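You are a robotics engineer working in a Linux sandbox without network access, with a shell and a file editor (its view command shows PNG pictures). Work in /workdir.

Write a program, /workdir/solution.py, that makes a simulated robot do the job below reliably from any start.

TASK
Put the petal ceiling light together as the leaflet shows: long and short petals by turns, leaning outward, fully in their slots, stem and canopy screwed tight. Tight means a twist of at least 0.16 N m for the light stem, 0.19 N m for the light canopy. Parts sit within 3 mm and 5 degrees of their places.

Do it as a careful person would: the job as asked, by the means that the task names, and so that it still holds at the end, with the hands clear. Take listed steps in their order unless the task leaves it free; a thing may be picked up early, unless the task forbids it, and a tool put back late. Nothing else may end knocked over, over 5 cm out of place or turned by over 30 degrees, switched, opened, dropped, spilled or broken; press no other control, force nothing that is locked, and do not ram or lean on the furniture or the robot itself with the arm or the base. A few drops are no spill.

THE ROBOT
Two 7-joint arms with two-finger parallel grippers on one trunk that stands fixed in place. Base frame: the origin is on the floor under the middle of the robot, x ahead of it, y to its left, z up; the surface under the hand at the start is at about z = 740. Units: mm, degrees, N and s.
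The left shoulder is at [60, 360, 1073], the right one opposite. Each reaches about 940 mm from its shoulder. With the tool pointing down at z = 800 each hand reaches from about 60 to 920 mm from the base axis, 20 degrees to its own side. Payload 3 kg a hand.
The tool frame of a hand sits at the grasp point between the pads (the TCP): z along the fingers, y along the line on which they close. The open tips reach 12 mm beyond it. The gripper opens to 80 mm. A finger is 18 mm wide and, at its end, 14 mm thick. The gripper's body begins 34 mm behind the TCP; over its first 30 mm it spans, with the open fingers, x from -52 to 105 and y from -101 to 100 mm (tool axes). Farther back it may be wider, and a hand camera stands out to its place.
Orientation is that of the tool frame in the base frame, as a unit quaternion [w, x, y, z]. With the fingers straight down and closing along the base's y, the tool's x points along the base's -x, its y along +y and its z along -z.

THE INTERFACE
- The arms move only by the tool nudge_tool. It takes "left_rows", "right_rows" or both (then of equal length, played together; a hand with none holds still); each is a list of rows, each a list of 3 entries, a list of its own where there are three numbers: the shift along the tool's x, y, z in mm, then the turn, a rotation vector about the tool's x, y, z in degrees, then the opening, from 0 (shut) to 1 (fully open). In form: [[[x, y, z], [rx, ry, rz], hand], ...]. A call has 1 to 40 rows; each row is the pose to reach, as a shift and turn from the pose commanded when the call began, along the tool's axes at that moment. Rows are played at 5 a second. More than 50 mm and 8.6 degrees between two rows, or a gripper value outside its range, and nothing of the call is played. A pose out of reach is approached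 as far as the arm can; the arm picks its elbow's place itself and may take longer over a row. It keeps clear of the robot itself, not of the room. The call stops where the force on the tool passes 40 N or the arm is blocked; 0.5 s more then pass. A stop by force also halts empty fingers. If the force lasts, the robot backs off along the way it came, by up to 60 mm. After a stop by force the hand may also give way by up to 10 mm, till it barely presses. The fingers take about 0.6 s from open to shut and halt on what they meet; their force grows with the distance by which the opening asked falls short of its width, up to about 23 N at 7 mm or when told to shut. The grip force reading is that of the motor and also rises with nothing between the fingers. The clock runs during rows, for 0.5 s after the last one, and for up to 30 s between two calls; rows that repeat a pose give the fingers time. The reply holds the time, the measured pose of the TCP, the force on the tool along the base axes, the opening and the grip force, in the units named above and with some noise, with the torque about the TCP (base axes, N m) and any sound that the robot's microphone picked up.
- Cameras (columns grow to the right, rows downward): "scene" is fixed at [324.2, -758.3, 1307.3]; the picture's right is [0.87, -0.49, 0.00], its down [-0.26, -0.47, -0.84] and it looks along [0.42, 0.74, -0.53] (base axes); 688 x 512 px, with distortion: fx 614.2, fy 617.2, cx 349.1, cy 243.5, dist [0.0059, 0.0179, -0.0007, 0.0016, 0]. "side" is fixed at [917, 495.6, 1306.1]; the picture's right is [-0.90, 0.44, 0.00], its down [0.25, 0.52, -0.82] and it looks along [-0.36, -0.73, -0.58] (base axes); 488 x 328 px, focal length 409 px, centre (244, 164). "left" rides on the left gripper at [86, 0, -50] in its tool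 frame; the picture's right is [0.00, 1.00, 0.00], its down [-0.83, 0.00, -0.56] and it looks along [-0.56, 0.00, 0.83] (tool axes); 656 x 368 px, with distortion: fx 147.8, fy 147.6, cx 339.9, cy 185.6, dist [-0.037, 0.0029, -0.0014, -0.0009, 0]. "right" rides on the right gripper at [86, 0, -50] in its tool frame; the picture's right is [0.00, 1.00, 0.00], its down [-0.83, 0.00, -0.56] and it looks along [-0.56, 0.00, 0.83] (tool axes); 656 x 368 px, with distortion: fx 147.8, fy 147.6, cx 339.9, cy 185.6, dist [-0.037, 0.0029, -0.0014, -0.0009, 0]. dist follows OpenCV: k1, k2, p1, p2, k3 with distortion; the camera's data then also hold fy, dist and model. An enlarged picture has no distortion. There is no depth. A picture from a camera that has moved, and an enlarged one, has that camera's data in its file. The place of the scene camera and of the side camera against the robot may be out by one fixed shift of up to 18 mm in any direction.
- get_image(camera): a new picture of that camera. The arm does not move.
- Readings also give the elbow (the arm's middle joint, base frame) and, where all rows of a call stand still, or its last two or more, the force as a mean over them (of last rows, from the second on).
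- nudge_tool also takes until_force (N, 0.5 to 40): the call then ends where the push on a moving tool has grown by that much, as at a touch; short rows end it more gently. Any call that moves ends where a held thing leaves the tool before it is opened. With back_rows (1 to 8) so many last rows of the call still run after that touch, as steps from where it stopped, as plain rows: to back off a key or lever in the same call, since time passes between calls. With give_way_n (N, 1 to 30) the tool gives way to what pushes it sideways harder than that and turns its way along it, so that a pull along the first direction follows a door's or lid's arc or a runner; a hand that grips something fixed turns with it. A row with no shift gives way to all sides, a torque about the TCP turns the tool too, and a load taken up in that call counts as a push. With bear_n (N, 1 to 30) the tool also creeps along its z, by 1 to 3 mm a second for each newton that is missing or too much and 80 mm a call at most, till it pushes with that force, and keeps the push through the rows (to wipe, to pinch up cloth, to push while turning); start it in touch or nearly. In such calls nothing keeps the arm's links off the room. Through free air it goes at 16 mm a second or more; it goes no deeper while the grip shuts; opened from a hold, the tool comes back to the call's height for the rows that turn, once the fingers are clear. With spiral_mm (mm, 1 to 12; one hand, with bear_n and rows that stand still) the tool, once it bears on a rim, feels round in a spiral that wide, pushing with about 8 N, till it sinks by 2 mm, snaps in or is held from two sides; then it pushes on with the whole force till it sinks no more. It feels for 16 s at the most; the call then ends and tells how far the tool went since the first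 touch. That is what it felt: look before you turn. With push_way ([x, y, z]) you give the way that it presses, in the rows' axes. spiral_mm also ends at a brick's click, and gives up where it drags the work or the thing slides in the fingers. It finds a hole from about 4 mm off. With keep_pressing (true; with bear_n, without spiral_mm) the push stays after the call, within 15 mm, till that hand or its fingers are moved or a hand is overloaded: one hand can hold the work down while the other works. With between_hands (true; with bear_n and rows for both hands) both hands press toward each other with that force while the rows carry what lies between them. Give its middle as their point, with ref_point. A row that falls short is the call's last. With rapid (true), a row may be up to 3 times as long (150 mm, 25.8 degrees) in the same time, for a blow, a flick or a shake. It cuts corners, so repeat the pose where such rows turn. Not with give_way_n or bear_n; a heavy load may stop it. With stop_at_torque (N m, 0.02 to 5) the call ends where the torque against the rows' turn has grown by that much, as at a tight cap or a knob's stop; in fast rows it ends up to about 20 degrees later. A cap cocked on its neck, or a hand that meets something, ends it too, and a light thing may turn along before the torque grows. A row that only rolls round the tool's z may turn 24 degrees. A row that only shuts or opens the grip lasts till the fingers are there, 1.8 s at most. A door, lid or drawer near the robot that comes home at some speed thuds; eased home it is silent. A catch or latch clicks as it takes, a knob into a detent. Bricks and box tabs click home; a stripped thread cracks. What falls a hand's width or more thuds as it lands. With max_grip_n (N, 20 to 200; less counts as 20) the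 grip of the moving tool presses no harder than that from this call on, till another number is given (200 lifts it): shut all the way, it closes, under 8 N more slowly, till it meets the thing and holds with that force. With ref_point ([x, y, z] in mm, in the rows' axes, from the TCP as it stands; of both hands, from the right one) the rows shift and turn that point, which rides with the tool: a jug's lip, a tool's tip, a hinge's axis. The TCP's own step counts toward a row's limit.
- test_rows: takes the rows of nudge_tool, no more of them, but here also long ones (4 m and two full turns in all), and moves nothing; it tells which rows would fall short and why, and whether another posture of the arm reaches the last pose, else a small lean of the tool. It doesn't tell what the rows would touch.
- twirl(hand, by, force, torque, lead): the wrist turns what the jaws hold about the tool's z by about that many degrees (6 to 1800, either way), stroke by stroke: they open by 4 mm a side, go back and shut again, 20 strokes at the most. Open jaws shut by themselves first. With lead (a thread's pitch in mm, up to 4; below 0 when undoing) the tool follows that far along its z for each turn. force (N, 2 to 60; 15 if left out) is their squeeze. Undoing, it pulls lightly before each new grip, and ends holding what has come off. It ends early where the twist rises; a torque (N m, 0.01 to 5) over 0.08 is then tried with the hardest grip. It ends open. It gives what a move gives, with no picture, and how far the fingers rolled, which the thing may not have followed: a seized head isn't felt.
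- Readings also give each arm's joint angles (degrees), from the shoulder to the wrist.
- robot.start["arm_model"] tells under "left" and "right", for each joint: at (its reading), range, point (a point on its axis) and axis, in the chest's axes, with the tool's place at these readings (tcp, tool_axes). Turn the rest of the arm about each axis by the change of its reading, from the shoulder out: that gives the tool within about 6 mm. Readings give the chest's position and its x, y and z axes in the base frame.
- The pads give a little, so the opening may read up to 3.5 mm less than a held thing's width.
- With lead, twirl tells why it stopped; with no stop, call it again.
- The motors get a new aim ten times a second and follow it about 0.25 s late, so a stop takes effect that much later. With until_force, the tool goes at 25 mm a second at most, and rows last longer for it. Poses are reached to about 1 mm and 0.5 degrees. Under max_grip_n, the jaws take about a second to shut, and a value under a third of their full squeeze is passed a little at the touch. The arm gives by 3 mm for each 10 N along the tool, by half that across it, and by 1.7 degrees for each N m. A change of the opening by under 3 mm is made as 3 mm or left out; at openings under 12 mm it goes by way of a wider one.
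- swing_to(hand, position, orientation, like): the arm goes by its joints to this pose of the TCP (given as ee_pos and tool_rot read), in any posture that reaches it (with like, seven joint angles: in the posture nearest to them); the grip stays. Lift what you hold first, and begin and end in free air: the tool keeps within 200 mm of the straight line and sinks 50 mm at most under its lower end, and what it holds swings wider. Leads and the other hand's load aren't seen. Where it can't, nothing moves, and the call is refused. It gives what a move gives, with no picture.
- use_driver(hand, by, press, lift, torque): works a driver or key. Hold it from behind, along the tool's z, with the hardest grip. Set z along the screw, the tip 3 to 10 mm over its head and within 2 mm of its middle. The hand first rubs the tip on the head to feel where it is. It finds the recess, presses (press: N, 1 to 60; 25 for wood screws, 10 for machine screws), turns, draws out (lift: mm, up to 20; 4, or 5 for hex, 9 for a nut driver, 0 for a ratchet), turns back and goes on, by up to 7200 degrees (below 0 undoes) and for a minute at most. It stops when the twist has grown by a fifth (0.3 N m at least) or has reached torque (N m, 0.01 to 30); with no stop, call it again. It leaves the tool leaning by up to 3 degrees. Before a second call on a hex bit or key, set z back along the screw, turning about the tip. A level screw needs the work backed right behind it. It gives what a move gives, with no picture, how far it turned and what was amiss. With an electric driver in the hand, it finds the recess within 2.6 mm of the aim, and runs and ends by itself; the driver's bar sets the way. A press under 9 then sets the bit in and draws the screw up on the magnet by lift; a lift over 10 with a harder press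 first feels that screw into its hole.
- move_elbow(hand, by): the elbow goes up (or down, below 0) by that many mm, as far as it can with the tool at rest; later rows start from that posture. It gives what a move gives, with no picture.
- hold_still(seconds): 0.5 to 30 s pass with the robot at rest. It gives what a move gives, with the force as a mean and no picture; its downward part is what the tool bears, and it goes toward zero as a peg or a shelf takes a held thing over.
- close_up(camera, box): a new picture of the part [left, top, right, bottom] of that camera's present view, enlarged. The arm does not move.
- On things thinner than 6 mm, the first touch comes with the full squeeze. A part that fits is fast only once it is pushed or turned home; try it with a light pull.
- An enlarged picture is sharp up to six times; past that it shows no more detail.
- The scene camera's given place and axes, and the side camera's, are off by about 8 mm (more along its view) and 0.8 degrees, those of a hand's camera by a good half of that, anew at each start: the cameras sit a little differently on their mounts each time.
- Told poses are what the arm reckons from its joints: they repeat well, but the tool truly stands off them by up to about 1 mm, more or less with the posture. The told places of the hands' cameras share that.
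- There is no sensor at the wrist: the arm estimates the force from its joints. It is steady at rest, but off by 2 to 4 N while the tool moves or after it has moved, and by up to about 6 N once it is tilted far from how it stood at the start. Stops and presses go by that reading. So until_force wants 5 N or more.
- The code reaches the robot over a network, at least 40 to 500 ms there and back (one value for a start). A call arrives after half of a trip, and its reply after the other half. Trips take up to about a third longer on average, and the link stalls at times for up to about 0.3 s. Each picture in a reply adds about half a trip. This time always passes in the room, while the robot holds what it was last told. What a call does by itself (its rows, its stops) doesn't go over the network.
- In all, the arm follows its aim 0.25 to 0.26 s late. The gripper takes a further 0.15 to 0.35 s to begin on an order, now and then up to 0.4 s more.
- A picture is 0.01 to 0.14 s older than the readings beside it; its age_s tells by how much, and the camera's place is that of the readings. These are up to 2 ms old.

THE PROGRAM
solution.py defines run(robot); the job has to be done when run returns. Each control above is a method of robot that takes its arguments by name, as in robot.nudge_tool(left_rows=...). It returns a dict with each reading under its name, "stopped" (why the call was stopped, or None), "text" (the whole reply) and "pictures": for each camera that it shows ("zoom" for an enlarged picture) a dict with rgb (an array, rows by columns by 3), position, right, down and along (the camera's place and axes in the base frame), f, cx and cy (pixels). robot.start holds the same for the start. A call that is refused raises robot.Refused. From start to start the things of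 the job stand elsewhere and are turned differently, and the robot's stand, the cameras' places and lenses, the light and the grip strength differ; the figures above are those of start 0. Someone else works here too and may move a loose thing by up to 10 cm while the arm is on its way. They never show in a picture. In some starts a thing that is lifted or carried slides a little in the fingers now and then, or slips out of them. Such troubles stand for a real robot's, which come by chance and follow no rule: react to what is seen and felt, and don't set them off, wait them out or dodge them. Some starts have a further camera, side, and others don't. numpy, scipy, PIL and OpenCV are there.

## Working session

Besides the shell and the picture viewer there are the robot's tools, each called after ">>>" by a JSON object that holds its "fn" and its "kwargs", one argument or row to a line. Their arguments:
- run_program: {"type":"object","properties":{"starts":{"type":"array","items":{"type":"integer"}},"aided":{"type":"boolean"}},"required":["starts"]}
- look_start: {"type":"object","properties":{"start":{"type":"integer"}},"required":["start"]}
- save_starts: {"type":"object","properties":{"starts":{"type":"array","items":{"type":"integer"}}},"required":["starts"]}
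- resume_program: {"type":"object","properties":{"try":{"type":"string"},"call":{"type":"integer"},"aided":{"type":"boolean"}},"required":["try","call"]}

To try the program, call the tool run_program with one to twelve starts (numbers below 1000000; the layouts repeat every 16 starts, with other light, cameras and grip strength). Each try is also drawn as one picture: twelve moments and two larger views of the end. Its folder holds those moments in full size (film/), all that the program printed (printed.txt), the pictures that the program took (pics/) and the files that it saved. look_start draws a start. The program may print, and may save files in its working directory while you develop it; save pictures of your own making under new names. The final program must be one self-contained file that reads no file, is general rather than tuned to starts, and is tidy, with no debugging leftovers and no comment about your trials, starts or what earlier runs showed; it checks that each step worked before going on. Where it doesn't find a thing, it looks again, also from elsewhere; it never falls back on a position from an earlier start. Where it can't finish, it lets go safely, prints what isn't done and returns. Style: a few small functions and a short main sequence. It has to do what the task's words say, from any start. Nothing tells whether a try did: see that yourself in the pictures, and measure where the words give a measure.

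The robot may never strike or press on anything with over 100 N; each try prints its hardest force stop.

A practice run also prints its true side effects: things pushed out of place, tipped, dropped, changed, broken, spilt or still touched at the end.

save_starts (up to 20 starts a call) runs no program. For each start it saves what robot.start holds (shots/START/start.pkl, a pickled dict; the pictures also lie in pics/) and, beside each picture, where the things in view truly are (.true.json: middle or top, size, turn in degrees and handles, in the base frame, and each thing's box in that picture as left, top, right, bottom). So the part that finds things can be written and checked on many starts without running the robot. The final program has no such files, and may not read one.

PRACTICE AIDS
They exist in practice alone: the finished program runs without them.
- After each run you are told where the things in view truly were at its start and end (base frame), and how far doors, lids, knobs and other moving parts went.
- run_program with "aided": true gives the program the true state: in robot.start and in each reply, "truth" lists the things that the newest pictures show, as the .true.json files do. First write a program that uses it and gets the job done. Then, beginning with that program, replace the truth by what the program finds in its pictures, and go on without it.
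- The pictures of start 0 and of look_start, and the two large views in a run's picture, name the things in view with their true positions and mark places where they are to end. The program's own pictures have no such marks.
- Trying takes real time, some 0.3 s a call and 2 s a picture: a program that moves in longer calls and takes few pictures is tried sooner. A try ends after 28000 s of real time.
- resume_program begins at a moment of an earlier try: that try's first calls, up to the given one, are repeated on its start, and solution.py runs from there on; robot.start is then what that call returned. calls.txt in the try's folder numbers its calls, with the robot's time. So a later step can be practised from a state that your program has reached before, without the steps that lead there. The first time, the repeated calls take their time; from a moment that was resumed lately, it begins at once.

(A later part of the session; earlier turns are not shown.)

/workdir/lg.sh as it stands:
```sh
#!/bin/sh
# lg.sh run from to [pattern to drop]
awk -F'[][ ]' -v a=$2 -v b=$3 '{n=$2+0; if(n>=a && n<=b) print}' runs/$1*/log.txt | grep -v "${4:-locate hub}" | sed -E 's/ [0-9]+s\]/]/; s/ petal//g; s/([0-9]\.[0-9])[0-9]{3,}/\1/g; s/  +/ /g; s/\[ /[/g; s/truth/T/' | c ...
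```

```bash
cd /workdir; grep -n "INSTALL stem" runs/029_start120/log.txt; n=$(grep "INSTALL stem" runs/029_start120/log.txt | head -1 | sed -E 's/\[([0-9]+) .*/\1/'); ./lg.sh 029_start120 $((n-1)) 2000 "xxx" 150 | grep -v "held\|touch\|locate [sc]\|closed\|seat" | sed 's/locate hub/H/' | head -70
```

```text
305:[717 1505s] INSTALL stem
315:[742 1568s] INSTALL stem
[717] H [0. -0.1 -0.5] yaw0.5 s0.85 ('hub-71 ste90 can90', 0.18, [0.0, -0.5, -0.7])
[717] check short [-0.4 -0. 0.1] 2.0 s0.95
[717] check short [-0.5 0. 0.2] 2.9 s0.92
[717] check short [-0.4 0.4 -0. ] 2.8 s0.97
[717] check short [-0.7 -0.2 0.3] 1.8 s0.98
[717] check short [-0.2 0.2 -0.3] 2.0 s0.91
[717] check long [-1.5 0. 0. ] 2.9 s0.89
[717] check long [-0. 0.1 -0.5] 2.7 s0.94
[717] check long [-1.1 0.1 -0.2] 2.4 s0.79
[717] check long [-0.6 0.4 -0.3] 2.1 s0.96
[717] check long [0.7 0.1 0.3] 1.7 s0.83
[717] INSTALL stem
[717] chose mount stem[789 -29 819] right
[722] grasp w22/36@119 tilt15 c1.0 5.5
[734] set_down stem[791 -28 971]
[742] done [('ri', 1), ('sh', 5), ('lo', 5), ('st', 0), ('ca', 0)] cpu367
[742] INSTALL stem
[742] chose mount stem[659 -440 809] right
[746] grasp Fw22/36@119 tilt0 c0.0 0.1
[762] H [0. 0.1 0.5] yaw1.0 s0.90 ('hub-71 ste90 can90', 0.18, [0.8, 0.1, -1.0])
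[766] H [-0.1 -0.2 0.5] yaw1.5 s0.89 ('hub-71 ste91 can90', 0.03, [-0.5, -0.2, -1.9])
[767] lined [0. 0.5 17.1] 0.3
[772] inserted [0.8 -0.4 7.1] 0.1 0.0
[773] note twirl fingers rolled: 900.0 strokes: 7
[774] note twirl fingers rolled: 577.0 strokes: 11
[775] stop twirl [] the twist at the wrist rose to the torque asked for
[775] note twirl fingers rolled: 661.0 strokes: 8
[783] H [-0.5 0.2 1.5] yaw3.0 s0.87 ('hub-70 ste84 can90', -0.03, [-0.7, 0.8, -0.3])
[791] H [0.5 -0.2 -1.5] yaw1.5 s0.87 ('hub-70 ste84 can90', 0.02, [-4.2, -1.9, 1.0])
[794] H [0.1 0.9 -1. ] yaw0.5 s0.91 ('hub-72 ste78 can90', 0.17, [-2.8, 0.6, -0.8])
[797] H [-0.1 -0.1 0. ] yaw0.5 s0.87 ('hub-73 ste75 can90', 0.38, [-2.8, -0.1, -0.6])
[800] H [0.1 1.7 -2. ] yaw-1.5 s0.82 ('hub-75 ste73 can90', 0.08, [-3.1, -1.2, 0.6])
[803] H [0.7 0.6 -2.5] yaw-4.0 s0.90 ('hub-76 ste71 can90', 0.24, [-2.2, 0.3, 0.5])
[806] H [0.6 0.5 -1.5] yaw-5.5 s0.90 ('hub-78 ste67 can90', 0.42, [-0.4, -0.5, -0.2])
[809] H [-0.1 -0.6 -4. ] yaw-9.5 s0.93 ('hub-81 ste64 can90', 0.38, [1.4, 0.1, -3.3])
[809] hub_follows True [2. 2.8 -0. 0. -0. -12.5] [577.7 -34.4 914.4] [0.0, -0.25, 0.38]
[811] done [('ri', 1), ('sh', 5), ('lo', 5), ('st', 1), ('ca', 0)] cpu382
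[811] INSTALL canopy
[811] chose mount canopy[791 -108 765] right
[815] grasp Fw56/70@29 tilt0 c0.0 1.0
[828] H [-0.5 0.1 1.5] yaw-8.0 s0.91 ('hub-81 ste64 can81', 0.05, [-0.4, -0.3, -1.0])
[832] H [0.3 -0. -1. ] yaw-9.0 s0.92 ('hub-81 ste64 can83', -0.05, [1.0, 0.6, -0.3])
[833] lined [0. 0.6 17.4] 0.1
[838] inserted [0.1 -0.4 5.8] 0.1 0.0
[839] note twirl fingers rolled: 350.0 strokes: 10
[840] note twirl fingers rolled: 478.0 strokes: 9
[841] note twirl fingers rolled: 298.0 strokes: 9
[842] stop twirl [] the twist at the wrist rose to the torque asked for
[842] note twirl fingers rolled: 285.0 strokes: 9
[850] H [-0.3 0. 0.5] yaw-8.5 s0.87 ('hub-81 ste64 can105', 0.05, [-0.2, 1.4, 0.0])
[858] H [0.6 -0. -0. ] yaw-8.5 s0.87 ('hub-81 ste64 can105', 0.14, [-4.5, -2.4, 2.1])
[861] H [-0.2 0.1 -0.5] yaw-9.0 s0.91 ('hub-82 ste64 can99', 0.2, [-4.9, -2.9, 6.5])
[864] H [-0.2 2.5 -3. ] yaw-12.0 s0.80 ('hub-85 ste61 can92', 0.36, [-4.6, -0.3, 6.8])
[867] H [1.2 0.7 -2. ] yaw-14.0 s0.89 ('hub-87 ste58 can85', 0.27, [-1.2, 1.9, 7.5])
[870] H [0.3 0.3 -0.5] yaw-14.5 s0.89 ('hub-87 ste58 can78', 0.37, [-2.1, 4.5, 8.0])
[873] H [1.5 -0.5 -2. ] yaw-16.5 s0.83 ('hub-90 ste54 can71', 0.47, [2.1, 2.6, 6.1])
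[876] H [0.4 -2.2 -5.5] yaw-22.0 s0.79 ('hub-94 ste47 can65', 0.67, [1.5, -1.4, 9.1])
[876] hub_follows True [3.2 0.6 0. 0. 0. -13.5] [581.1 -32.5 954.5] [0.19, -0.14, 0.67]
[879] done [('ri', 1), ('sh', 5), ('lo', 5), ('st', 1), ('ca', 1)] cpu397
[888] H [-0.5 0.2 0.5] yaw-21.5 s0.81 ('hub-94 ste47 can64', 0.19, [0.5, 0.2, 0.6])
[888] check short [-0.4 -0.4 0.5] 2.7 s0.80
[888] check short [-0.5 -0.2 0.5] 2.9 s0.95
[888] check short [-0.4 0.4 -0. ] 2.0 s0.97
[888] check short [-0.8 -0.7 0.3] 2.5 s0.94
[888] check short [0.5 -0.4 0.1] 2.0 s0.85
[888] check long [-0.8 -0.1 -0.1] 2.4 s0.84
[888] check long [-1.1 -0.1 -0. ] 2.5 s0.96
[888] check long [-0.2 -0.3 0.1] 2.2 s0.76
[888] check long [-0.8 0.3 0.4] 2.2 s0.94
[888] check long [-0.4 -0.4 -0.2] 2.4 s0.78
```

```bash
cd /workdir; for p in "116 275" "120 126" "127 294" "123 89" "112 179" "121 657"; do set -- $p; echo "== $1"; ./lg.sh 029_start$1 $(($2-22)) $2 "locate\|INSTALL\|done\|note\|camera\|stock\|^\[76\|^\[7[0-9]\]" 150 | tail -6; done; echo; ./lg.sh 029_start114 845 1075 "locate hub\|INSTALL\|done\|check\|touch" 150 | cut -c1-130
```

```text
== 116
[261] chose mount short[398 52 747] left
[265] grasp w39/51@47 tilt0 c0.3 4.5
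[272] touch left [0.2 0.4 -0.1] [0.6, -0.5, 0.7]
[273] closed left 38.1 [1.8, 0.0, 1.0]
[275] stop nudge_tool ['left_rows'] stopped in row 13 (left hand): the held thing left the tool; the commanded pose is now the measured one
[275] TROUBLE Lost the short is not in the left hand @ install mount bring pick move follow play lose
== 120
[109] chose mount short[673 65 747] left
[116] grasp w13/25@-15 tilt1 c0.5 4.8
[123] touch left [0.1 0.4 -0.1] [0.5, -2.1, 2.0]
[124] closed left 12.2 [0.2, -2.2, 1.9]
[126] stop nudge_tool ['left_rows'] stopped in row 5 (left hand): the held thing left the tool; the commanded pose is now the measured one
[126] TROUBLE Lost the short is not in the left hand @ install mount bring pick move follow play lose
== 127
[288] touch left [0.4 0.4 0.6] [-0.8, -0.2, 0.8]
[289] closed left 12.0 [-0.6, 0.4, 0.8]
[293] held left 0 True [-2.8 -0.4 2.2 -0.6 -8.5 0.4] s0.87 gap12.0 T[-0.6 0.1 2.1]
[293] meet Fw2/22@79 tilt70 c0.8 [471.8 221.7 866.6] giver [-0.3 -0.9 -0.4] taker [-0.2 0.9 -0.3]
[294] stop nudge_tool ['left_rows'] stopped in row 13 (left hand): the held thing left the tool; the commanded pose is now the measured one
[294] TROUBLE Lost the short is not in the left hand @ bring hand_over meet travel follow play lose
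== 123
[75] chose mount ring[652 -78 754] right
[80] grasp Fw48/62@23 tilt0 c0.1 0.2
[86] touch left [0.2 -0.4 0.3] [-0.3, 1.7, 0.1]
[87] closed right 46.6 [-1.2, 2.0, 2.7]
[89] stop nudge_tool ['right_rows'] stopped in row 10 (right hand): the held thing left the tool; the commanded pose is now the measured one
[89] TROUBLE Lost the ring is not in the right hand @ install mount bring pick move follow play lose
== 112
[170] touch left [0.3 -0.3 0.6] [0.1, 1.5, 0.3]
[171] closed right 12.2 [0.2, 1.5, 0.3]
[174] held right 0 True [-0.5 0.5 0.1 -0.7 -0. 0.3] s0.99 gap12.2 T[-0.2 1.6 0.3]
[174] meet Fw2/22@79 tilt59 c0.1 [465. 87.4 862.7] giver [-0.1 0.9 -0.5] taker [-0.2 -0.8 -0.5]
[177] held right 0 True [-0.5 -0.6 -2.6 0.4 -0.2 0. ] s0.97 gap12.2 T[0.6 1.4 0.1]
[179] TROUBLE Lost the left arm has no clear way @ install mount bring hand_over meet travel route
== 121
[644] touch left [-0.4 0.6 -5.9] [-1.6, 0.9, 2.0]
[644] inserted [0.8 -0.2 -0.2] 0.0 36.0
[651] seat 1.5 [-0.6 -0.3 -0. ] 2.6
[651] chose mount long[658 -47 747] right
[655] plan_drag right long[658 -47 748] inf [0.73, 0.52, -0.43] [21.2 21.2] open 0.0 at [631.9 -69.4 762.3] [-0.5 0.4 -0.7] swing -0.0
[657] TROUBLE Lost the right arm has no clear way @ mount bring pick drag travel route

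[845] chose mount canopy[840 -258 766] right
[853] locate canopy[840 -257 766] [0.4 0.4 -0.2 0. -0.1 -0. ] s0.87 T[-0.4 -0.8 0.4]
[853] grasp w56/70@29 tilt15 c1.0 5.5
[860] closed right 55.0 [0.3, -0.7, -0.4]
[864] held right 0 True [-0.3 -0.4 0.2 -0.3 -0.9 -0. ] s0.66 gap55.0 T[-0.1 1.3 -0.1]
[864] set_down canopy[840 -257 920]
[866] stop nudge_tool ['right_rows'] stopped in row 11 (right hand): the held thing left the tool; the commanded pose is now the m
[866] note nudge_tool heard: thud
[866] TROUBLE Lost the canopy is not in the right hand @ bring set_down travel follow play lose
[907] stock cpu17 hub:1 rack:2 board:1 leaflet:2 ring:1 stem:1 canopy:1 short:5 long:5 clutter 31898
[907] canopy[479 67 758]
[907] chose mount canopy[479 67 758] right
[915] locate canopy[480 68 757] [0.7 -1.1 0.3 -0.5 0.1 0. ] s0.90 T[-1. -0.8 0.8]
[915] grasp w56/70@22 tilt1 c5.2 9.3
[924] closed right 55.2 [0.5, -1.2, 1.1]
[926] stop nudge_tool ['right_rows'] stopped in row 7 (right hand): the held thing left the tool; the commanded pose is now the me
[926] TROUBLE Lost the canopy is not in the right hand @ install mount bring pick move follow play lose
[968] stock cpu15 hub:1 rack:2 board:1 leaflet:2 ring:1 stem:1 canopy:1 short:5 long:5 clutter 27041
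[968] canopy[492 91 752]
[968] chose mount canopy[492 91 752] right
[976] locate canopy[488 93 768] [-3.9 1.6 15.9 173.2 0. 41.6] s0.94 T[-0. -1. 0.7]
[976] grasp w56/70@23 tilt4 c5.2 9.4
[985] closed right 55.0 [0.8, -1.8, 1.5]
[988] held right 0 True [-0.2 -0.8 -0.1 -0.4 0.1 0. ] s0.62 gap55.0 T[-0.2 -0.4 -0.2]
[988] meet Fw56/70@29 tilt79 c0.1 [563.1 175.2 953.4] giver [-0.3 0.9 -0.3] taker [0.2 -1. -0.2]
[991] stop nudge_tool ['right_rows'] stopped in row 9 (right hand): the held thing left the tool; the commanded pose is now the me
[991] note nudge_tool heard: thud
[991] TROUBLE Lost the canopy is not in the right hand @ bring hand_over meet travel follow play lose
[1032] stock cpu15 hub:1 rack:2 board:1 leaflet:2 ring:1 stem:1 canopy:1 short:5 long:5 clutter 30577
[1032] canopy[592 159 761]
[1032] chose mount canopy[592 159 761] left
[1037] locate canopy[590 161 762] [-2.2 2.3 0.3 15.9 14.6 0. ] s0.84 T[0.5 0.2 -0.3]
[1037] grasp w56/70@29 tilt12 c1.0 5.1
[1043] closed left 55.5 [1.4, -0.8, -0.8]
[1046] held left 0 True [0.1 0.1 -0.1 0.1 0.3 0. ] s0.68 gap55.5 T[0.1 0.4 -0.3]
[1046] set_down canopy[590 161 898]
[1053] chose mount canopy[480 220 761] right
[1061] locate canopy[485 220 758] [-4.1 -0.2 -3.8 -3.9 -10.3 -0. ] s0.87 T[0.1 -1.3 0.1]
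[1061] grasp Fw56/70@29 tilt0 c0.0 0.2
[1070] closed right 55.5 [1.9, -1.2, 0.8]
[1073] held right 0 True [-1. -0.3 0.2 0.1 0.1 0. ] s0.78 gap55.5 T[-0.7 -1.1 0.3]
```

```bash
cd /workdir && ls && cat mk.sh && wc -l src/*.py && ls dev && ls runs | tail -20
```

```text
__pycache__
b.sh
data
dev
ev.sh
lg.sh
mk.sh
mont.py
pics
runs
shots
solution.py
src
src_v1
src_v2
src_v3
start0
tr.py
v
#!/bin/sh
cd /workdir; cat src/*.py > solution.py; [ "$1" = final ] || cat dev/wrap.py >> solution.py; python3 -m py_compile solution.py && wc -l solution.py
   106 src/00_head.py
   163 src/05_shapes.py
   277 src/10_vision.py
   207 src/15_search.py
    46 src/20_kinematics.py
    90 src/25_room.py
   284 src/30_arm.py
   197 src/35_looking.py
   174 src/40_grasps.py
   169 src/45_handling.py
   157 src/46_dragging.py
    96 src/48_mounting.py
   208 src/50_main.py
  2174 total
c1.py
cal0.npy
d.py
e1.py
e2.py
e3.py
e4.py
e5.py
e6.py
e7.py
e8.py
e9.py
ed.py
extra_drop.py
fs.py
g1.py
g2.py
g3.py
geo.py
lib0.py
lib1.py
lib2.py
long.npy
map.py
p.py
pv.py
resume.txt
short.npy
t.py
t1.py
t10.py
t11.py
t12.py
t13.py
t14.py
t15.py
t16.py
t17.py
t18.py
t19.py
t2.py
t20.py
t21.py
t22.py
t3.py
t4.py
t5.py
t6.py
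t7.py
t8.py
t9.py
wrap.py
027_start69
027_start70
027_start71
027_start76
027_start77
027_start78
028_start100
028_start104
028_start105
028_start107
028_start109
028_start96
029_start112
029_start114
029_start116
029_start120
029_start121
029_start122
029_start123
029_start127
```

```bash
cd /workdir && cat src/00_head.py src/05_shapes.py src/10_vision.py
```

```text
"""Put the petal ceiling light together: ring, short petals, long petals, stem, canopy.

The parts are found by fitting their shapes to the outlines in the hand cameras' pictures.
Poses are 4 x 4 matrices in the base frame; lengths are in mm and angles in degrees.
"""
import collections
import contextlib
import copy
import functools
import itertools

import cv2
import numpy as np
from scipy import ndimage
from scipy.spatial import cKDTree
from scipy.spatial.transform import Rotation

TABLE, TABLE_EDGE = 740.0, 295.0
HANDS = ("right", "left")
ARM_RADIUS = 72.0
APPROACH, HOVER = 60.0, 35.0
PITCH = 1.25
AWKWARD, HOPELESS = 8.0, 17.0
UP = np.array([0.0, 0.0, 1.0])


class Trouble(Exception):
    """A step did not work out."""


class Lost(Trouble):
    """The table is not as it was thought to be."""


# ---------------------------------------------------------------- geometry

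def pose(place=(0, 0, 0), axes=None):
    out = np.eye(4)
    out[:3, 3] = place
    if axes is not None:
        out[:3, :3] = axes
    return out


def shift(x=0.0, y=0.0, z=0.0):
    return pose((x, y, z))


def shifts(places):
    out = np.tile(np.eye(4), (len(places), 1, 1))
    out[:, :3, 3] = places
    return out


def turn(x=0.0, y=0.0, z=0.0):
    """The pose that turns by a rotation vector."""
    return pose(axes=cv2.Rodrigues(np.radians([x, y, z], dtype=float))[0])


def twist(of):
    """Shift and rotation vector of a pose."""
    return np.r_[of[:3, 3], Rotation.from_matrix(of[:3, :3]).as_rotvec(degrees=True)]


def untwist(six):
    return shift(*six[:3]) @ turn(*six[3:6])


def inverse(of):
    return np.linalg.inv(of)


def moved(by, points):
    return np.asarray(points) @ np.swapaxes(by[..., :3, :3], -1, -2) + (
        by[:3, 3] if by.ndim == 2 else by[..., None, :3, 3])


def length(vectors):
    return np.linalg.norm(vectors, axis=-1)


def unit(vectors):
    vectors = np.asarray(vectors, float)
    return vectors / (length(vectors)[..., None] + 1e-12)


def tool_pose(place, along, closing):
    """The tool at a place, fingers along one direction, closing as near as may be along another."""
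    z = unit(along)
    x = unit(np.cross(closing, z))
    return pose(place, np.c_[x, np.cross(z, x), z])


def downward(yaw=0.0, pitch=0.0):
    """Fingers down; with yaw 0 the camera looks ahead, and pitch swings the fingers that way."""
    return turn(z=yaw) @ turn(y=180 - pitch)


def spins(step, up_to=360):
    return [turn(z=angle) for angle in range(0, up_to, step)]


def ramp(value, zero, one):
    return np.clip((value - zero) / (one - zero), 0, 1)


# ---------------------------------------------------------------- shapes of the things

class Shape:
    """A body lofted through cross sections, with points along its edges and on its skin.

    `marks` are closed lines on upward faces (slots, holes, rims) that show in pictures too.
    """

    def __init__(self, name, colour, sections, marks=(), spacing=2.5):
        self.name, self.colour = name, colour
        self.sections = np.array(sections, float)
        rings, corners = self.sections.shape[:2]
        self.vertices = self.sections.reshape(-1, 3)
        self.middle = (self.vertices.min(0) + self.vertices.max(0)) / 2
        self.radius = length(self.vertices - self.middle).max()
        index = np.arange(rings * corners).reshape(rings, corners)
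        beside = np.roll(index, -1, 1)
        quads = np.stack([index[:-1], beside[:-1], beside[1:], index[1:]], -1).reshape(-1, 4)
        self.faces = list(quads) + [index[0, ::-1], index[-1]]
        self.normals = np.array([unit(np.cross(corners, np.roll(corners, -1, 0)).sum(0))
                                 for corners in (self.vertices[face] for face in self.faces)])
        self.edges = self._edge_points(spacing)
        self.marks = self._mark_points(marks, spacing)
        skin = np.vstack([polygon_points(self.vertices[face], spacing) for face in self.faces])
        self.skin = thinned(skin, spacing)
        self.probe = thinned(skin, 7)

    def _edge_points(self, spacing):
        """Rows of: point, direction, and the normals of the two faces that meet there."""
        normals = {}
        for face, normal in zip(self.faces, self.normals):
            for ends in zip(face, np.roll(face, -1)):
                normals.setdefault(tuple(sorted(ends)), []).append(normal)
        return np.array([[point, unit(self.vertices[b] - self.vertices[a]), *pair]
                         for (a, b), pair in normals.items()
                         for point in line_points(self.vertices[a], self.vertices[b], spacing)])

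    @staticmethod
    def _mark_points(marks, spacing):
        return np.array([[point, unit(b - a)] for line in marks
                         for a, b in zip(line, np.roll(line, -1, 0))
                         for point in line_points(a, b, spacing)]).reshape(-1, 2, 3)


def line_points(a, b, spacing):
    count = max(1, round(length(b - a) / spacing))
    return a + np.outer((np.arange(count) + 0.5) / count, b - a)


def polygon_points(corners, spacing):
    """Points all over a convex polygon."""
    middle = corners.mean(0)
    steps = int(length(corners - middle).max() / spacing) + 1
    rings = [middle + (corners - middle) * (k + 1) / steps for k in range(steps)]
    return np.vstack([corners] + [line_points(a, b, spacing) for ring in rings[::-1]
                                  for a, b in zip(ring, np.roll(ring, -1, 0))])


def thinned(points, cell):
    _, first = np.unique(np.floor(points / cell).astype(int), axis=0, return_index=True)
    return points[first]


def circle(radius, height, corners=36):
    angle = np.arange(corners) * 2 * np.pi / corners
    return np.c_[radius * np.cos(angle), radius * np.sin(angle), np.full(corners, height)]


def oblong(thick, wide, height=0.0):
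    return np.array([[u * thick / 2, v * wide / 2, height]
                     for u, v in ((1, -1), (1, 1), (-1, 1), (-1, -1))])


def block_shape(name, colour, size, spacing=4.0):
    return Shape(name, colour, [oblong(*size[:2]), oblong(*size)], spacing=spacing)


def round_shape(name, colour, outline, marks=()):
    return Shape(name, colour, [circle(r, z) for r, z in outline], marks)


def creased(thick, wide, height=0.0, crease=0.0):
    """An oblong whose middle stands out along x."""
    return np.array([[u * thick / 2 + crease * (0.5 - abs(v)), v * wide / 2, height]
                     for u in (1, -1) for v in (-u, 0, u)])


def petal_shape(name, colour, blade):
    """Origin at the root of the tab, z up along the tab, x the way the blade leans.

    `blade` lists x, z and width where its facets meet.
    """
    slope = np.degrees(np.arctan2(*np.diff(np.array(blade)[:, :2], axis=0).T))
    slope = np.r_[slope[0], (slope[:-1] + slope[1:]) / 2, slope[-1]]
    sections = [creased(1.7, 11, -TAB_LENGTH), creased(3.2, TAB_WIDTH, 1.5 - TAB_LENGTH), creased(3.2, TAB_WIDTH)]
    sections += [moved(shift(x, 0, z) @ turn(y=lean), creased(1.3, width, 0, 1.55))
                 for (x, z, width), lean in zip(blade, slope)]
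    shape = Shape(name, colour, sections)
    shape.spine = np.array([(0, -TAB_LENGTH, TAB_WIDTH)] + blade)
    return shape


TAB_WIDTH, TAB_LENGTH = 12.9, 20.0
HUB_TOP, POST_TOP, RING_HEIGHT, STEM_HEIGHT, STUD, CANOPY_HEIGHT = 26.0, 64.0, 30.0, 138.0, 8.0, 36.0
SLOTS = [turn(z=36 * k) @ shift(40, 0, HUB_TOP) for k in range(10)]

SHORT = petal_shape("short petal", "copper", [
    (0.6, 0.4, 13.8), (5.66, 4.46, 19.87), (20.1, 15.3, 26.17), (34.41, 30.4, 34.26), (44.46, 49.8, 39.13),
    (48.05, 67.65, 34.24), (48.87, 83.43, 6.4)])
LONG = petal_shape("long petal", "brass", [
    (1.0, 0.8, 13.8), (7.89, 7.9, 19.78), (28.07, 23.06, 31.96), (47.94, 44.01, 41.9), (61.93, 71.09, 47.94),
    (66.87, 96.03, 41.97), (67.85, 118.04, 7.95)])
PETALS = (SHORT, LONG)
HUB = round_shape("hub", "brass", [(52, 8), (52, HUB_TOP)],
                  [moved(slot, oblong(3.5, 13.6)) for slot in SLOTS] + [circle(52, HUB_TOP)])
POST = round_shape("post", "brass", [(4, HUB_TOP), (4, POST_TOP)])
RING = round_shape("ring", "white", [(24, 0), (24, RING_HEIGHT)],
                   [circle(4.5, RING_HEIGHT, 16), circle(24, RING_HEIGHT)])
STEM = round_shape("stem", "brass", [(11, 0), (11, 18), (9.4, 20), (9.4, 98), (11, 100), (11, 130),
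                                     (3.7, 130.1), (3.7, STEM_HEIGHT)])
CANOPY = round_shape("canopy", "canopy", [(16, 0), (16, 13), (21, 13.1), (26.3, 17), (28, 21), (28, CANOPY_HEIGHT)],
                     [circle(26, CANOPY_HEIGHT), circle(4, CANOPY_HEIGHT, 16)])
LAMP = round_shape("lamp", None, [(52, 0), (110, 100), (110, 150), (28, 222)])
RACK = block_shape("rack", "wood", (300, 91, 22))
BOARD = block_shape("board", "wood", (240, 64, 8))
LEAFLET = Shape("leaflet", "white", [oblong(4, 410) + (2, 0, 0), oblong(4, 410, 257) + (156.5, 0, 0)], spacing=6)
FOOT = Shape("leaflet's foot", "white", [oblong(160, 410, z) + (82, 0, 0) for z in (0, 4)], spacing=6)

# The parts in the leaflet's order, how far each goes into its seat, and where the round ones sit.
PARTS = {RING: 1, SHORT: 5, LONG: 5, STEM: 1, CANOPY: 1}
ROUND, SCREWED = (RING, STEM, CANOPY), (STEM, CANOPY)
ENTRY = {RING: POST_TOP - HUB_TOP, SHORT: 16.0, LONG: 16.0, STEM: 9.0, CANOPY: 9.0}
SEAT_HEIGHT = {RING: HUB_TOP, STEM: HUB_TOP + RING_HEIGHT, CANOPY: HUB_TOP + RING_HEIGHT + STEM_HEIGHT - STUD}

# Parts of a hand in its tool frame, as ranges of x, y and z; a finger's y counts from its pad.
FINGER = [((-9, 9), (0, 15), (4, 12)), ((-9.5, 9.5), (0, 18), (-4, 4)), ((-10, 10), (0, 21), (-13, -4)),
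          ((-10.5, 10.5), (0, 26), (-34, -13))]
PALM = [((-20, 20), (-102, 102), (-60, -34)), ((-28, 28), (-102, 102), (-160, -60)),
        ((-52, -20), (-16, 16), (-80, -40)), ((20, 106), (-13, 13), (-90, -43)), ((-48, 48), (-48, 48), (-290, -98))]
# Balls inside those parts: x, y, z and radius.
FINGER_BALLS = [(0, 7.5, 4.5, 8.5), (0, 9, -3, 9.5), (0, 11, -13, 10.5), (0, 15, -24, 11.5)]
PALM_BALLS = [(0, 82, -54, 24), (0, 50, -54, 24), (0, 17, -54, 24), (93, 0, -56, 18), (65, 0, -56, 18), (37, 0, -56, 18),
              (-39, 0, -53, 18), (0, 74, -88, 33), (0, 74, -131, 33), (93, 0, -77, 18), (0, 0, -146, 52)]


def box_shape(ranges):
    (left, right), (near, far), heights = ranges
    middle = ((left + right) / 2, (near + far) / 2, 0)
    return Shape("hand", None, [oblong(right - left, far - near, z) + middle for z in heights], spacing=5)


ARM_BASE = Shape("arm's base", None, [circle(r, z, 16) for r, z in ((112, TABLE), (86, 900), (86, 1000), (102, 1030), (102, 1140))],
                 spacing=14)
PALM_SHAPES = list(map(box_shape, PALM))
FINGER_SHAPE = Shape("finger", None, [oblong(18, far - near, z) + (0, (near + far) / 2, 0) for z, near, far in (
    (-34, 12, 27), (-22.1, 12, 27), (-22, 17, 27), (-5.7, 8.5, 17), (-5.6, 0, 17), (12, 0, 14.5))], spacing=4)


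def hand_solids(tool, gap):
    fingers = [(FINGER_SHAPE, tool @ turn(z=side) @ shift(y=gap / 2)) for side in (0, 180)]
    return fingers + [(shape, tool) for shape in PALM_SHAPES]


# ---------------------------------------------------------------- pictures and outline fitting

class Camera:
    """What is learnt about a camera: its offset from the told place and the table's colour in it."""

    def __init__(self, name):
        self.name = name
        self.offset, self.learnt = np.eye(4), False
        self.table_colour = np.array([0.11, 0.28])

    def learn_table_colour(self, views):
        """Take the commonest colour in pictures of the table."""
        colours = np.vstack([view.chroma()[::4, ::4, :2].reshape(-1, 2) for view in views])
        self.table_colour = np.median(colours, 0)
        for width in (0.2, 0.1, 0.05, 0.05, 0.05):
            self.table_colour = colours[length(colours - self.table_colour) < width].mean(0)
        for view in views:
            view.maps.clear()


class View:
    """One undistorted picture. `nearness` is one over the depth of known things in it."""

    def __init__(self, camera, picture):
        self.camera, self.rgb = camera, picture["rgb"]
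        self.told = told_pose(picture)
        self.focal = picture["f"]
        self.centre = np.array([picture["cx"], picture["cy"]]) - 0.5
        self.nearness = np.zeros(self.rgb.shape[:2], np.float32)
        self.tone = np.uint16(cv2.GaussianBlur(np.sqrt(self.rgb.astype(np.float32)), (0, 0), 0.6) * 256)
        self.maps = {}

    @property
    def pose(self):
        return self.told @ self.camera.offset

    def depth(self, points):
        return (points - self.pose[:3, 3]) @ self.pose[:3, 2]

    def project(self, points):
        seen = moved(inverse(self.pose), points)
        return seen[..., :2] / np.maximum(seen[..., 2:], 1e-3) * self.focal + self.centre

    def at(self, image, pixels, outside=0):
        """The values of an image at the nearest pixels."""
        height, width = image.shape[:2]
        u, v = np.moveaxis(np.rint(np.clip(pixels, -1, 1e4)).astype(np.int32), -1, 0)
        values = image[np.clip(v, 0, height - 1), np.clip(u, 0, width - 1)]
        values[(u < 0) | (v < 0) | (u >= width) | (v >= height)] = outside
        return values

    def open_at(self, pixels, depth):
        return (self.at(self.nearness, pixels, 1) * np.maximum(depth - 2, 1) < 1) & (depth > 10)

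    def shows(self, points):
        return self.open_at(self.project(points), self.depth(points))

    def silhouette(self, shape, where):
        mask = np.zeros(self.nearness.shape, np.uint8)
        corners = moved(where, shape.vertices)
        if self.depth(corners).min() > 5:
            pixels = np.rint(self.project(corners) * 8).astype(np.int32)
            for face in shape.faces:
                cv2.fillConvexPoly(mask, pixels[face], 1, shift=3)
        return mask

    def among(self, solids):
        """This view, with (shape, pose) pairs that hide what lies behind them."""
        nearness, size = np.zeros_like(self.nearness), self.nearness.shape[::-1]
        for shape, where in solids:
            local = inverse(self.pose) @ where
            vertices = moved(local, shape.vertices)
            for face, normal in zip(shape.faces, shape.normals @ local[:3, :3].T):
                corners, distance = vertices[face], normal @ vertices[face[0]]
                if distance > -0.5 or corners[:, 2].max() <= 5:
                    continue
                corners = corners if corners[:, 2].min() > 5 else beyond(corners, 5)
                pixels = corners[:, :2] / corners[:, 2:] * self.focal + self.centre
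                low = np.maximum(pixels.min(0), 0).astype(int)
                high = np.minimum(pixels.max(0) + 2, size).astype(int)
                if (high > low).all():
                    u, v = ((np.arange(*span) - c) / self.focal for *span, c in zip(low, high, self.centre))
                    mask = np.zeros((len(v), len(u)), np.uint8)
                    cv2.fillConvexPoly(mask, np.rint(pixels - low).astype(np.int32), 1)
                    plane = (normal[0] * u + normal[1] * v[:, None] + normal[2]) / distance
                    patch = nearness[low[1]:high[1], low[0]:high[0]]
                    np.maximum(patch, np.minimum(plane, 1 / corners[:, 2].min()) * mask, out=patch)
        out = copy.copy(self)
        out.nearness = np.maximum(self.nearness, grown(nearness, 2))
        return out

    def without(self, solids):
        """This view, with all that is in line with these (shape, pose) pairs blanked out."""
        out = copy.copy(self)
        for shape, where in solids:
            out.nearness = np.maximum(out.nearness, grown(self.silhouette(shape, where), 4))
        return out

    def chroma(self):
        """Log red/green, log green/blue and log green."""
        logs = np.log(cv2.GaussianBlur(self.rgb.astype(np.float32), (0, 0), 0.7) + 3)
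        return np.dstack([logs[..., 0] - logs[..., 1], logs[..., 1] - logs[..., 2], logs[..., 1]])

    def colour(self, name):
        """How much each pixel looks like a material, from 0 to 255."""
        if name not in self.maps:
            red, yellow, light = np.moveaxis(self.chroma() - np.r_[self.camera.table_colour, 0], -1, 0)
            self.maps[name] = np.uint8(255 * COLOURS[name](red, yellow, light))
        return self.maps[name]


# "gleam" is metal that glares or mirrors the other metal.
COLOURS = {
    "brass": lambda r, y, l: ramp(y - 0.5 * r, 0.36, 0.52) * ramp(r - 0.2 * y, 0.24, 0.14),
    "copper": lambda r, y, l: ramp(r, 0.2, 0.32) * ramp(r - 0.62 * y, 0.04, 0.16) * ramp(y - 0.3 * r, -0.15, -0.03),
    "wood": lambda r, y, l: ramp(r, 0.04, 0.08) * ramp(r, 0.3, 0.22) * ramp(y, 0.06, 0.13) * ramp(y, 0.62, 0.5),
    "gleam": lambda r, y, l: np.maximum(0.35 * COLOURS["wood"](r, y, l),
                                        0.75 * ramp(r, 0.15, 0.25) * ramp(y, 0.4, 0.55) * ramp(r - 0.62 * y, 0.1, 0)),
    "canopy": lambda *pixel: np.maximum(COLOURS["brass"](*pixel), COLOURS["white"](*pixel)),
    "white": lambda r, y, l: ramp(y, -0.1, -0.18) * ramp(abs(r + 0.07), 0.16, 0.1) * ramp(l, 3.9, 4.3),
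    "table": lambda r, y, l: ramp(r, 0.08, 0.04) * ramp(r, -0.15, -0.09) * ramp(y, -0.16, -0.1) * ramp(y, 0.36, 0.26),
}


def told_pose(picture):
    axes = np.array([picture["right"], picture["down"], picture["along"]]).T
    return pose(picture["position"], Rotation.from_matrix(axes).as_matrix())


def beyond(corners, depth):
    """The part of a convex polygon that lies beyond a depth."""
    kept = []
    for a, b in zip(corners, np.roll(corners, -1, 0)):
        if a[2] > depth:
            kept.append(a)
        if (a[2] > depth) != (b[2] > depth):
            kept.append(a + (b - a) * (depth - a[2]) / (b[2] - a[2]))
    return np.array(kept)


def grown(mask, pixels):
    return cv2.dilate(mask, np.ones((2 * pixels + 1,) * 2, np.uint8))


def outline(view, shape, where):
    """Points of the shape that should show as edges.

    Gives them with their outward normals across the line of sight, and which are on the silhouette.
    """
    eye = moved(inverse(where), view.pose[:3, 3])
    points, along, one, other = np.swapaxes(shape.edges, 0, 1)
    rim = ((points - eye) * one).sum(1) * ((points - eye) * other).sum(1) < 0
    points, normals = points[rim], unit(np.cross(along[rim], points[rim] - eye))
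    normals *= np.sign((normals * (one + other)[rim]).sum(1))[:, None]
    just_outside = points + normals * (2.2 * length(points - eye) / view.focal)[:, None]
    rim = view.at(view.silhouette(shape, where), view.project(moved(where, just_outside))) == 0
    marks, along = np.swapaxes(shape.marks[shape.marks[:, 0, 2] < eye[2]], 0, 1)
    points = moved(where, np.vstack([points[rim], marks]))
    normals = np.vstack([normals[rim], unit(np.cross(along, marks - eye))]) @ where[:3, :3].T
    on_rim = np.arange(len(points)) < rim.sum()
    shown = view.shows(points)
    return points[shown], normals[shown], on_rim[shown]


def find_edges(view, shape, where, reach):
    """Search across the outline for the picture's edges.

    Gives points, normals, the way to the edge in mm, the edge's strength (0 to 1) and mm per pixel.
    """
    points, normals, on_rim = outline(view, shape, where)
    if len(points) == 0:
        return points, normals, np.zeros(0), np.zeros(0), np.zeros(0)
    pixels = view.project(points)
    across = view.project(points + 0.1 * normals) - pixels
    pixel_size = 0.1 / length(across)
    across = unit(across)
    half = int(np.clip(reach / np.median(pixel_size), 2, 40) * 2)
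    steps = np.arange(-half - 4, half + 5) * 0.5
    lines = pixels[:, None] + across[:, None] * steps[:, None]
    sideways = (across[:, ::-1] * [1, -1])[:, None]

    def profile(image):
        return sum(cv2.remap(image, (lines + k * sideways).astype(np.float32), None, cv2.INTER_LINEAR,
                             borderMode=cv2.BORDER_REPLICATE) / 765 for k in (-1, 0, 1))

    tone, material = profile(view.tone), profile(view.colour(shape.colour))
    contrast = length(tone[:, 6:-2] - tone[:, 2:-6])
    gleam = profile(view.colour("gleam")) if shape.colour in ("brass", "copper", "canopy") else 0
    likely = (0.1 + 0.9 * np.maximum(material, gleam)[:, :-8]) * (1 - 0.7 * material[:, 8:])
    likely[~on_rim] = 1
    likely *= view.open_at(lines[:, 4:-4], view.depth(points)[:, None] - 3)
    peak = contrast >= ndimage.maximum_filter1d(contrast, 3, axis=1)
    peak[:, [0, -1]] = False
    score = np.tanh(contrast / 1.5) * likely * peak
    best = np.clip((score * (1 - 0.5 * (steps[4:-4] * 2 / half) ** 2)).argmax(1), 1, 2 * half - 1)
    rows = np.arange(len(best))
    before, top, after = (contrast[rows, best + k] for k in (-1, 0, 1))
    between = np.clip(0.5 * (after - before) / (2 * top - before - after + 1e-6), -0.5, 0.5)
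    way = (steps[best + 4] + 0.5 * between) * pixel_size
    return points, normals, way, ramp(score[rows, best], 0.08, 0.4), pixel_size


def motion_rows(points, normals, frame):
    """How far each point moves along its normal for each small shift and turn of a frame."""
    points, normals = moved(inverse(frame), points), normals @ frame[:3, :3]
    return np.c_[normals, np.radians(np.cross(points, normals))]


def robust_step(rows, way, weight, noise, reach, so_far, leeway):
    """Least squares that ignores stray edges and keeps within about `leeway` of the first guess."""
    stiffness = 1 / np.square(leeway)
    step = np.zeros(len(leeway))
    for width in reach * np.array([1, 0.6, 0.4, 0.25, 0.25]):
        trust = weight / noise ** 2 / (1 + ((rows @ step - way) / np.maximum(width, noise)) ** 2) ** 2
        step = np.linalg.solve((rows.T * trust) @ rows + np.diag(stiffness),
                               (rows.T * trust) @ way - stiffness * so_far)
    return step


SURE = 0.85
FREE = (20, 20, 20, 20, 20, 20)
UPRIGHT = (20, 20, 1, 0.001, 0.001, 20)
LEVEL = (20, 20, 0.05, 0.001, 0.001, 20)
ONE_EYED = (20, 20, 0.4, 1, 1, 20)


def fit(shape, guess, views, reaches=(4, 2, 1, 0.6), leeway=FREE):
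    """Move the shape till its outline lies on the pictures' edges.

    Gives its pose and the share of its outline that does. `leeway` holds along the shape's axes;
    if ONE_EYED, along the line of sight, as a single picture tells little about distance.
    """
    about, where, support = shift(*shape.middle), guess, 0.0
    if leeway is ONE_EYED:
        eye = inverse(guess) @ views[0].pose
        about = tool_pose(shape.middle, shape.middle - eye[:3, 3], eye[:3, 0])
    for reach in reaches:
        found = [find_edges(view, shape, where, reach) for view in views]
        if sum(len(edges[0]) for edges in found) < 20:
            return guess, 0.0
        points, normals, way, strength, pixel_size = map(np.concatenate, zip(*found))
        rows = motion_rows(points, normals, where @ about)
        so_far = twist(inverse(guess @ about) @ where @ about)
        step = robust_step(rows, way, strength, 0.1 + pixel_size, reach, so_far, leeway)
        where = where @ about @ untwist(step) @ inverse(about)
        if shape in ROUND:
            where = where @ turn(z=-twist(inverse(guess) @ where)[5])
        support = np.mean(strength * (abs(rows @ step - way) < 0.25 + 0.9 * pixel_size))
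    return where, support


def best_fit(shape, guesses, views, leeway=FREE, enough=SURE):
    """Fit from several guesses, till one has enough support; a later one has to be clearly better."""
    best = fit(shape, guesses[0], views, (2.5, 2, 1.2), leeway)
    for guess in guesses:
        where, support = fit(shape, guess, views, (8, 6, 4, 3, 2, 1.2), leeway)
        if support > best[1] + 0.03:
            best = where, support
        if best[1] > enough:
            break
    return best


def calibrate(camera, hub, views, reaches):
    """Learn the camera's offset from views of the hub from several sides; gives the hub's pose."""
    hub, leeway = shift(z=TABLE - hub[2, 3]) @ hub, (20, 20, 0.001, 0.001, 0.001, 20, 4, 4, 4, 0.5, 0.5, 0.5)
    for reach in reaches:
        found = [find_edges(view, HUB, hub, reach) for view in views]
        rows = np.vstack([np.c_[motion_rows(*edges[:2], hub), -motion_rows(*edges[:2], view.pose)]
                          for view, edges in zip(views, found)])
        _, _, way, strength, pixel_size = map(np.concatenate, zip(*found))
        so_far = np.r_[np.zeros(6), twist(camera.offset)]
        step = robust_step(rows, way, strength / 30, 0.1 + pixel_size, reach, so_far, leeway)
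        hub, camera.offset = hub @ untwist(step[:6]), camera.offset @ untwist(step[6:])
    return hub
```

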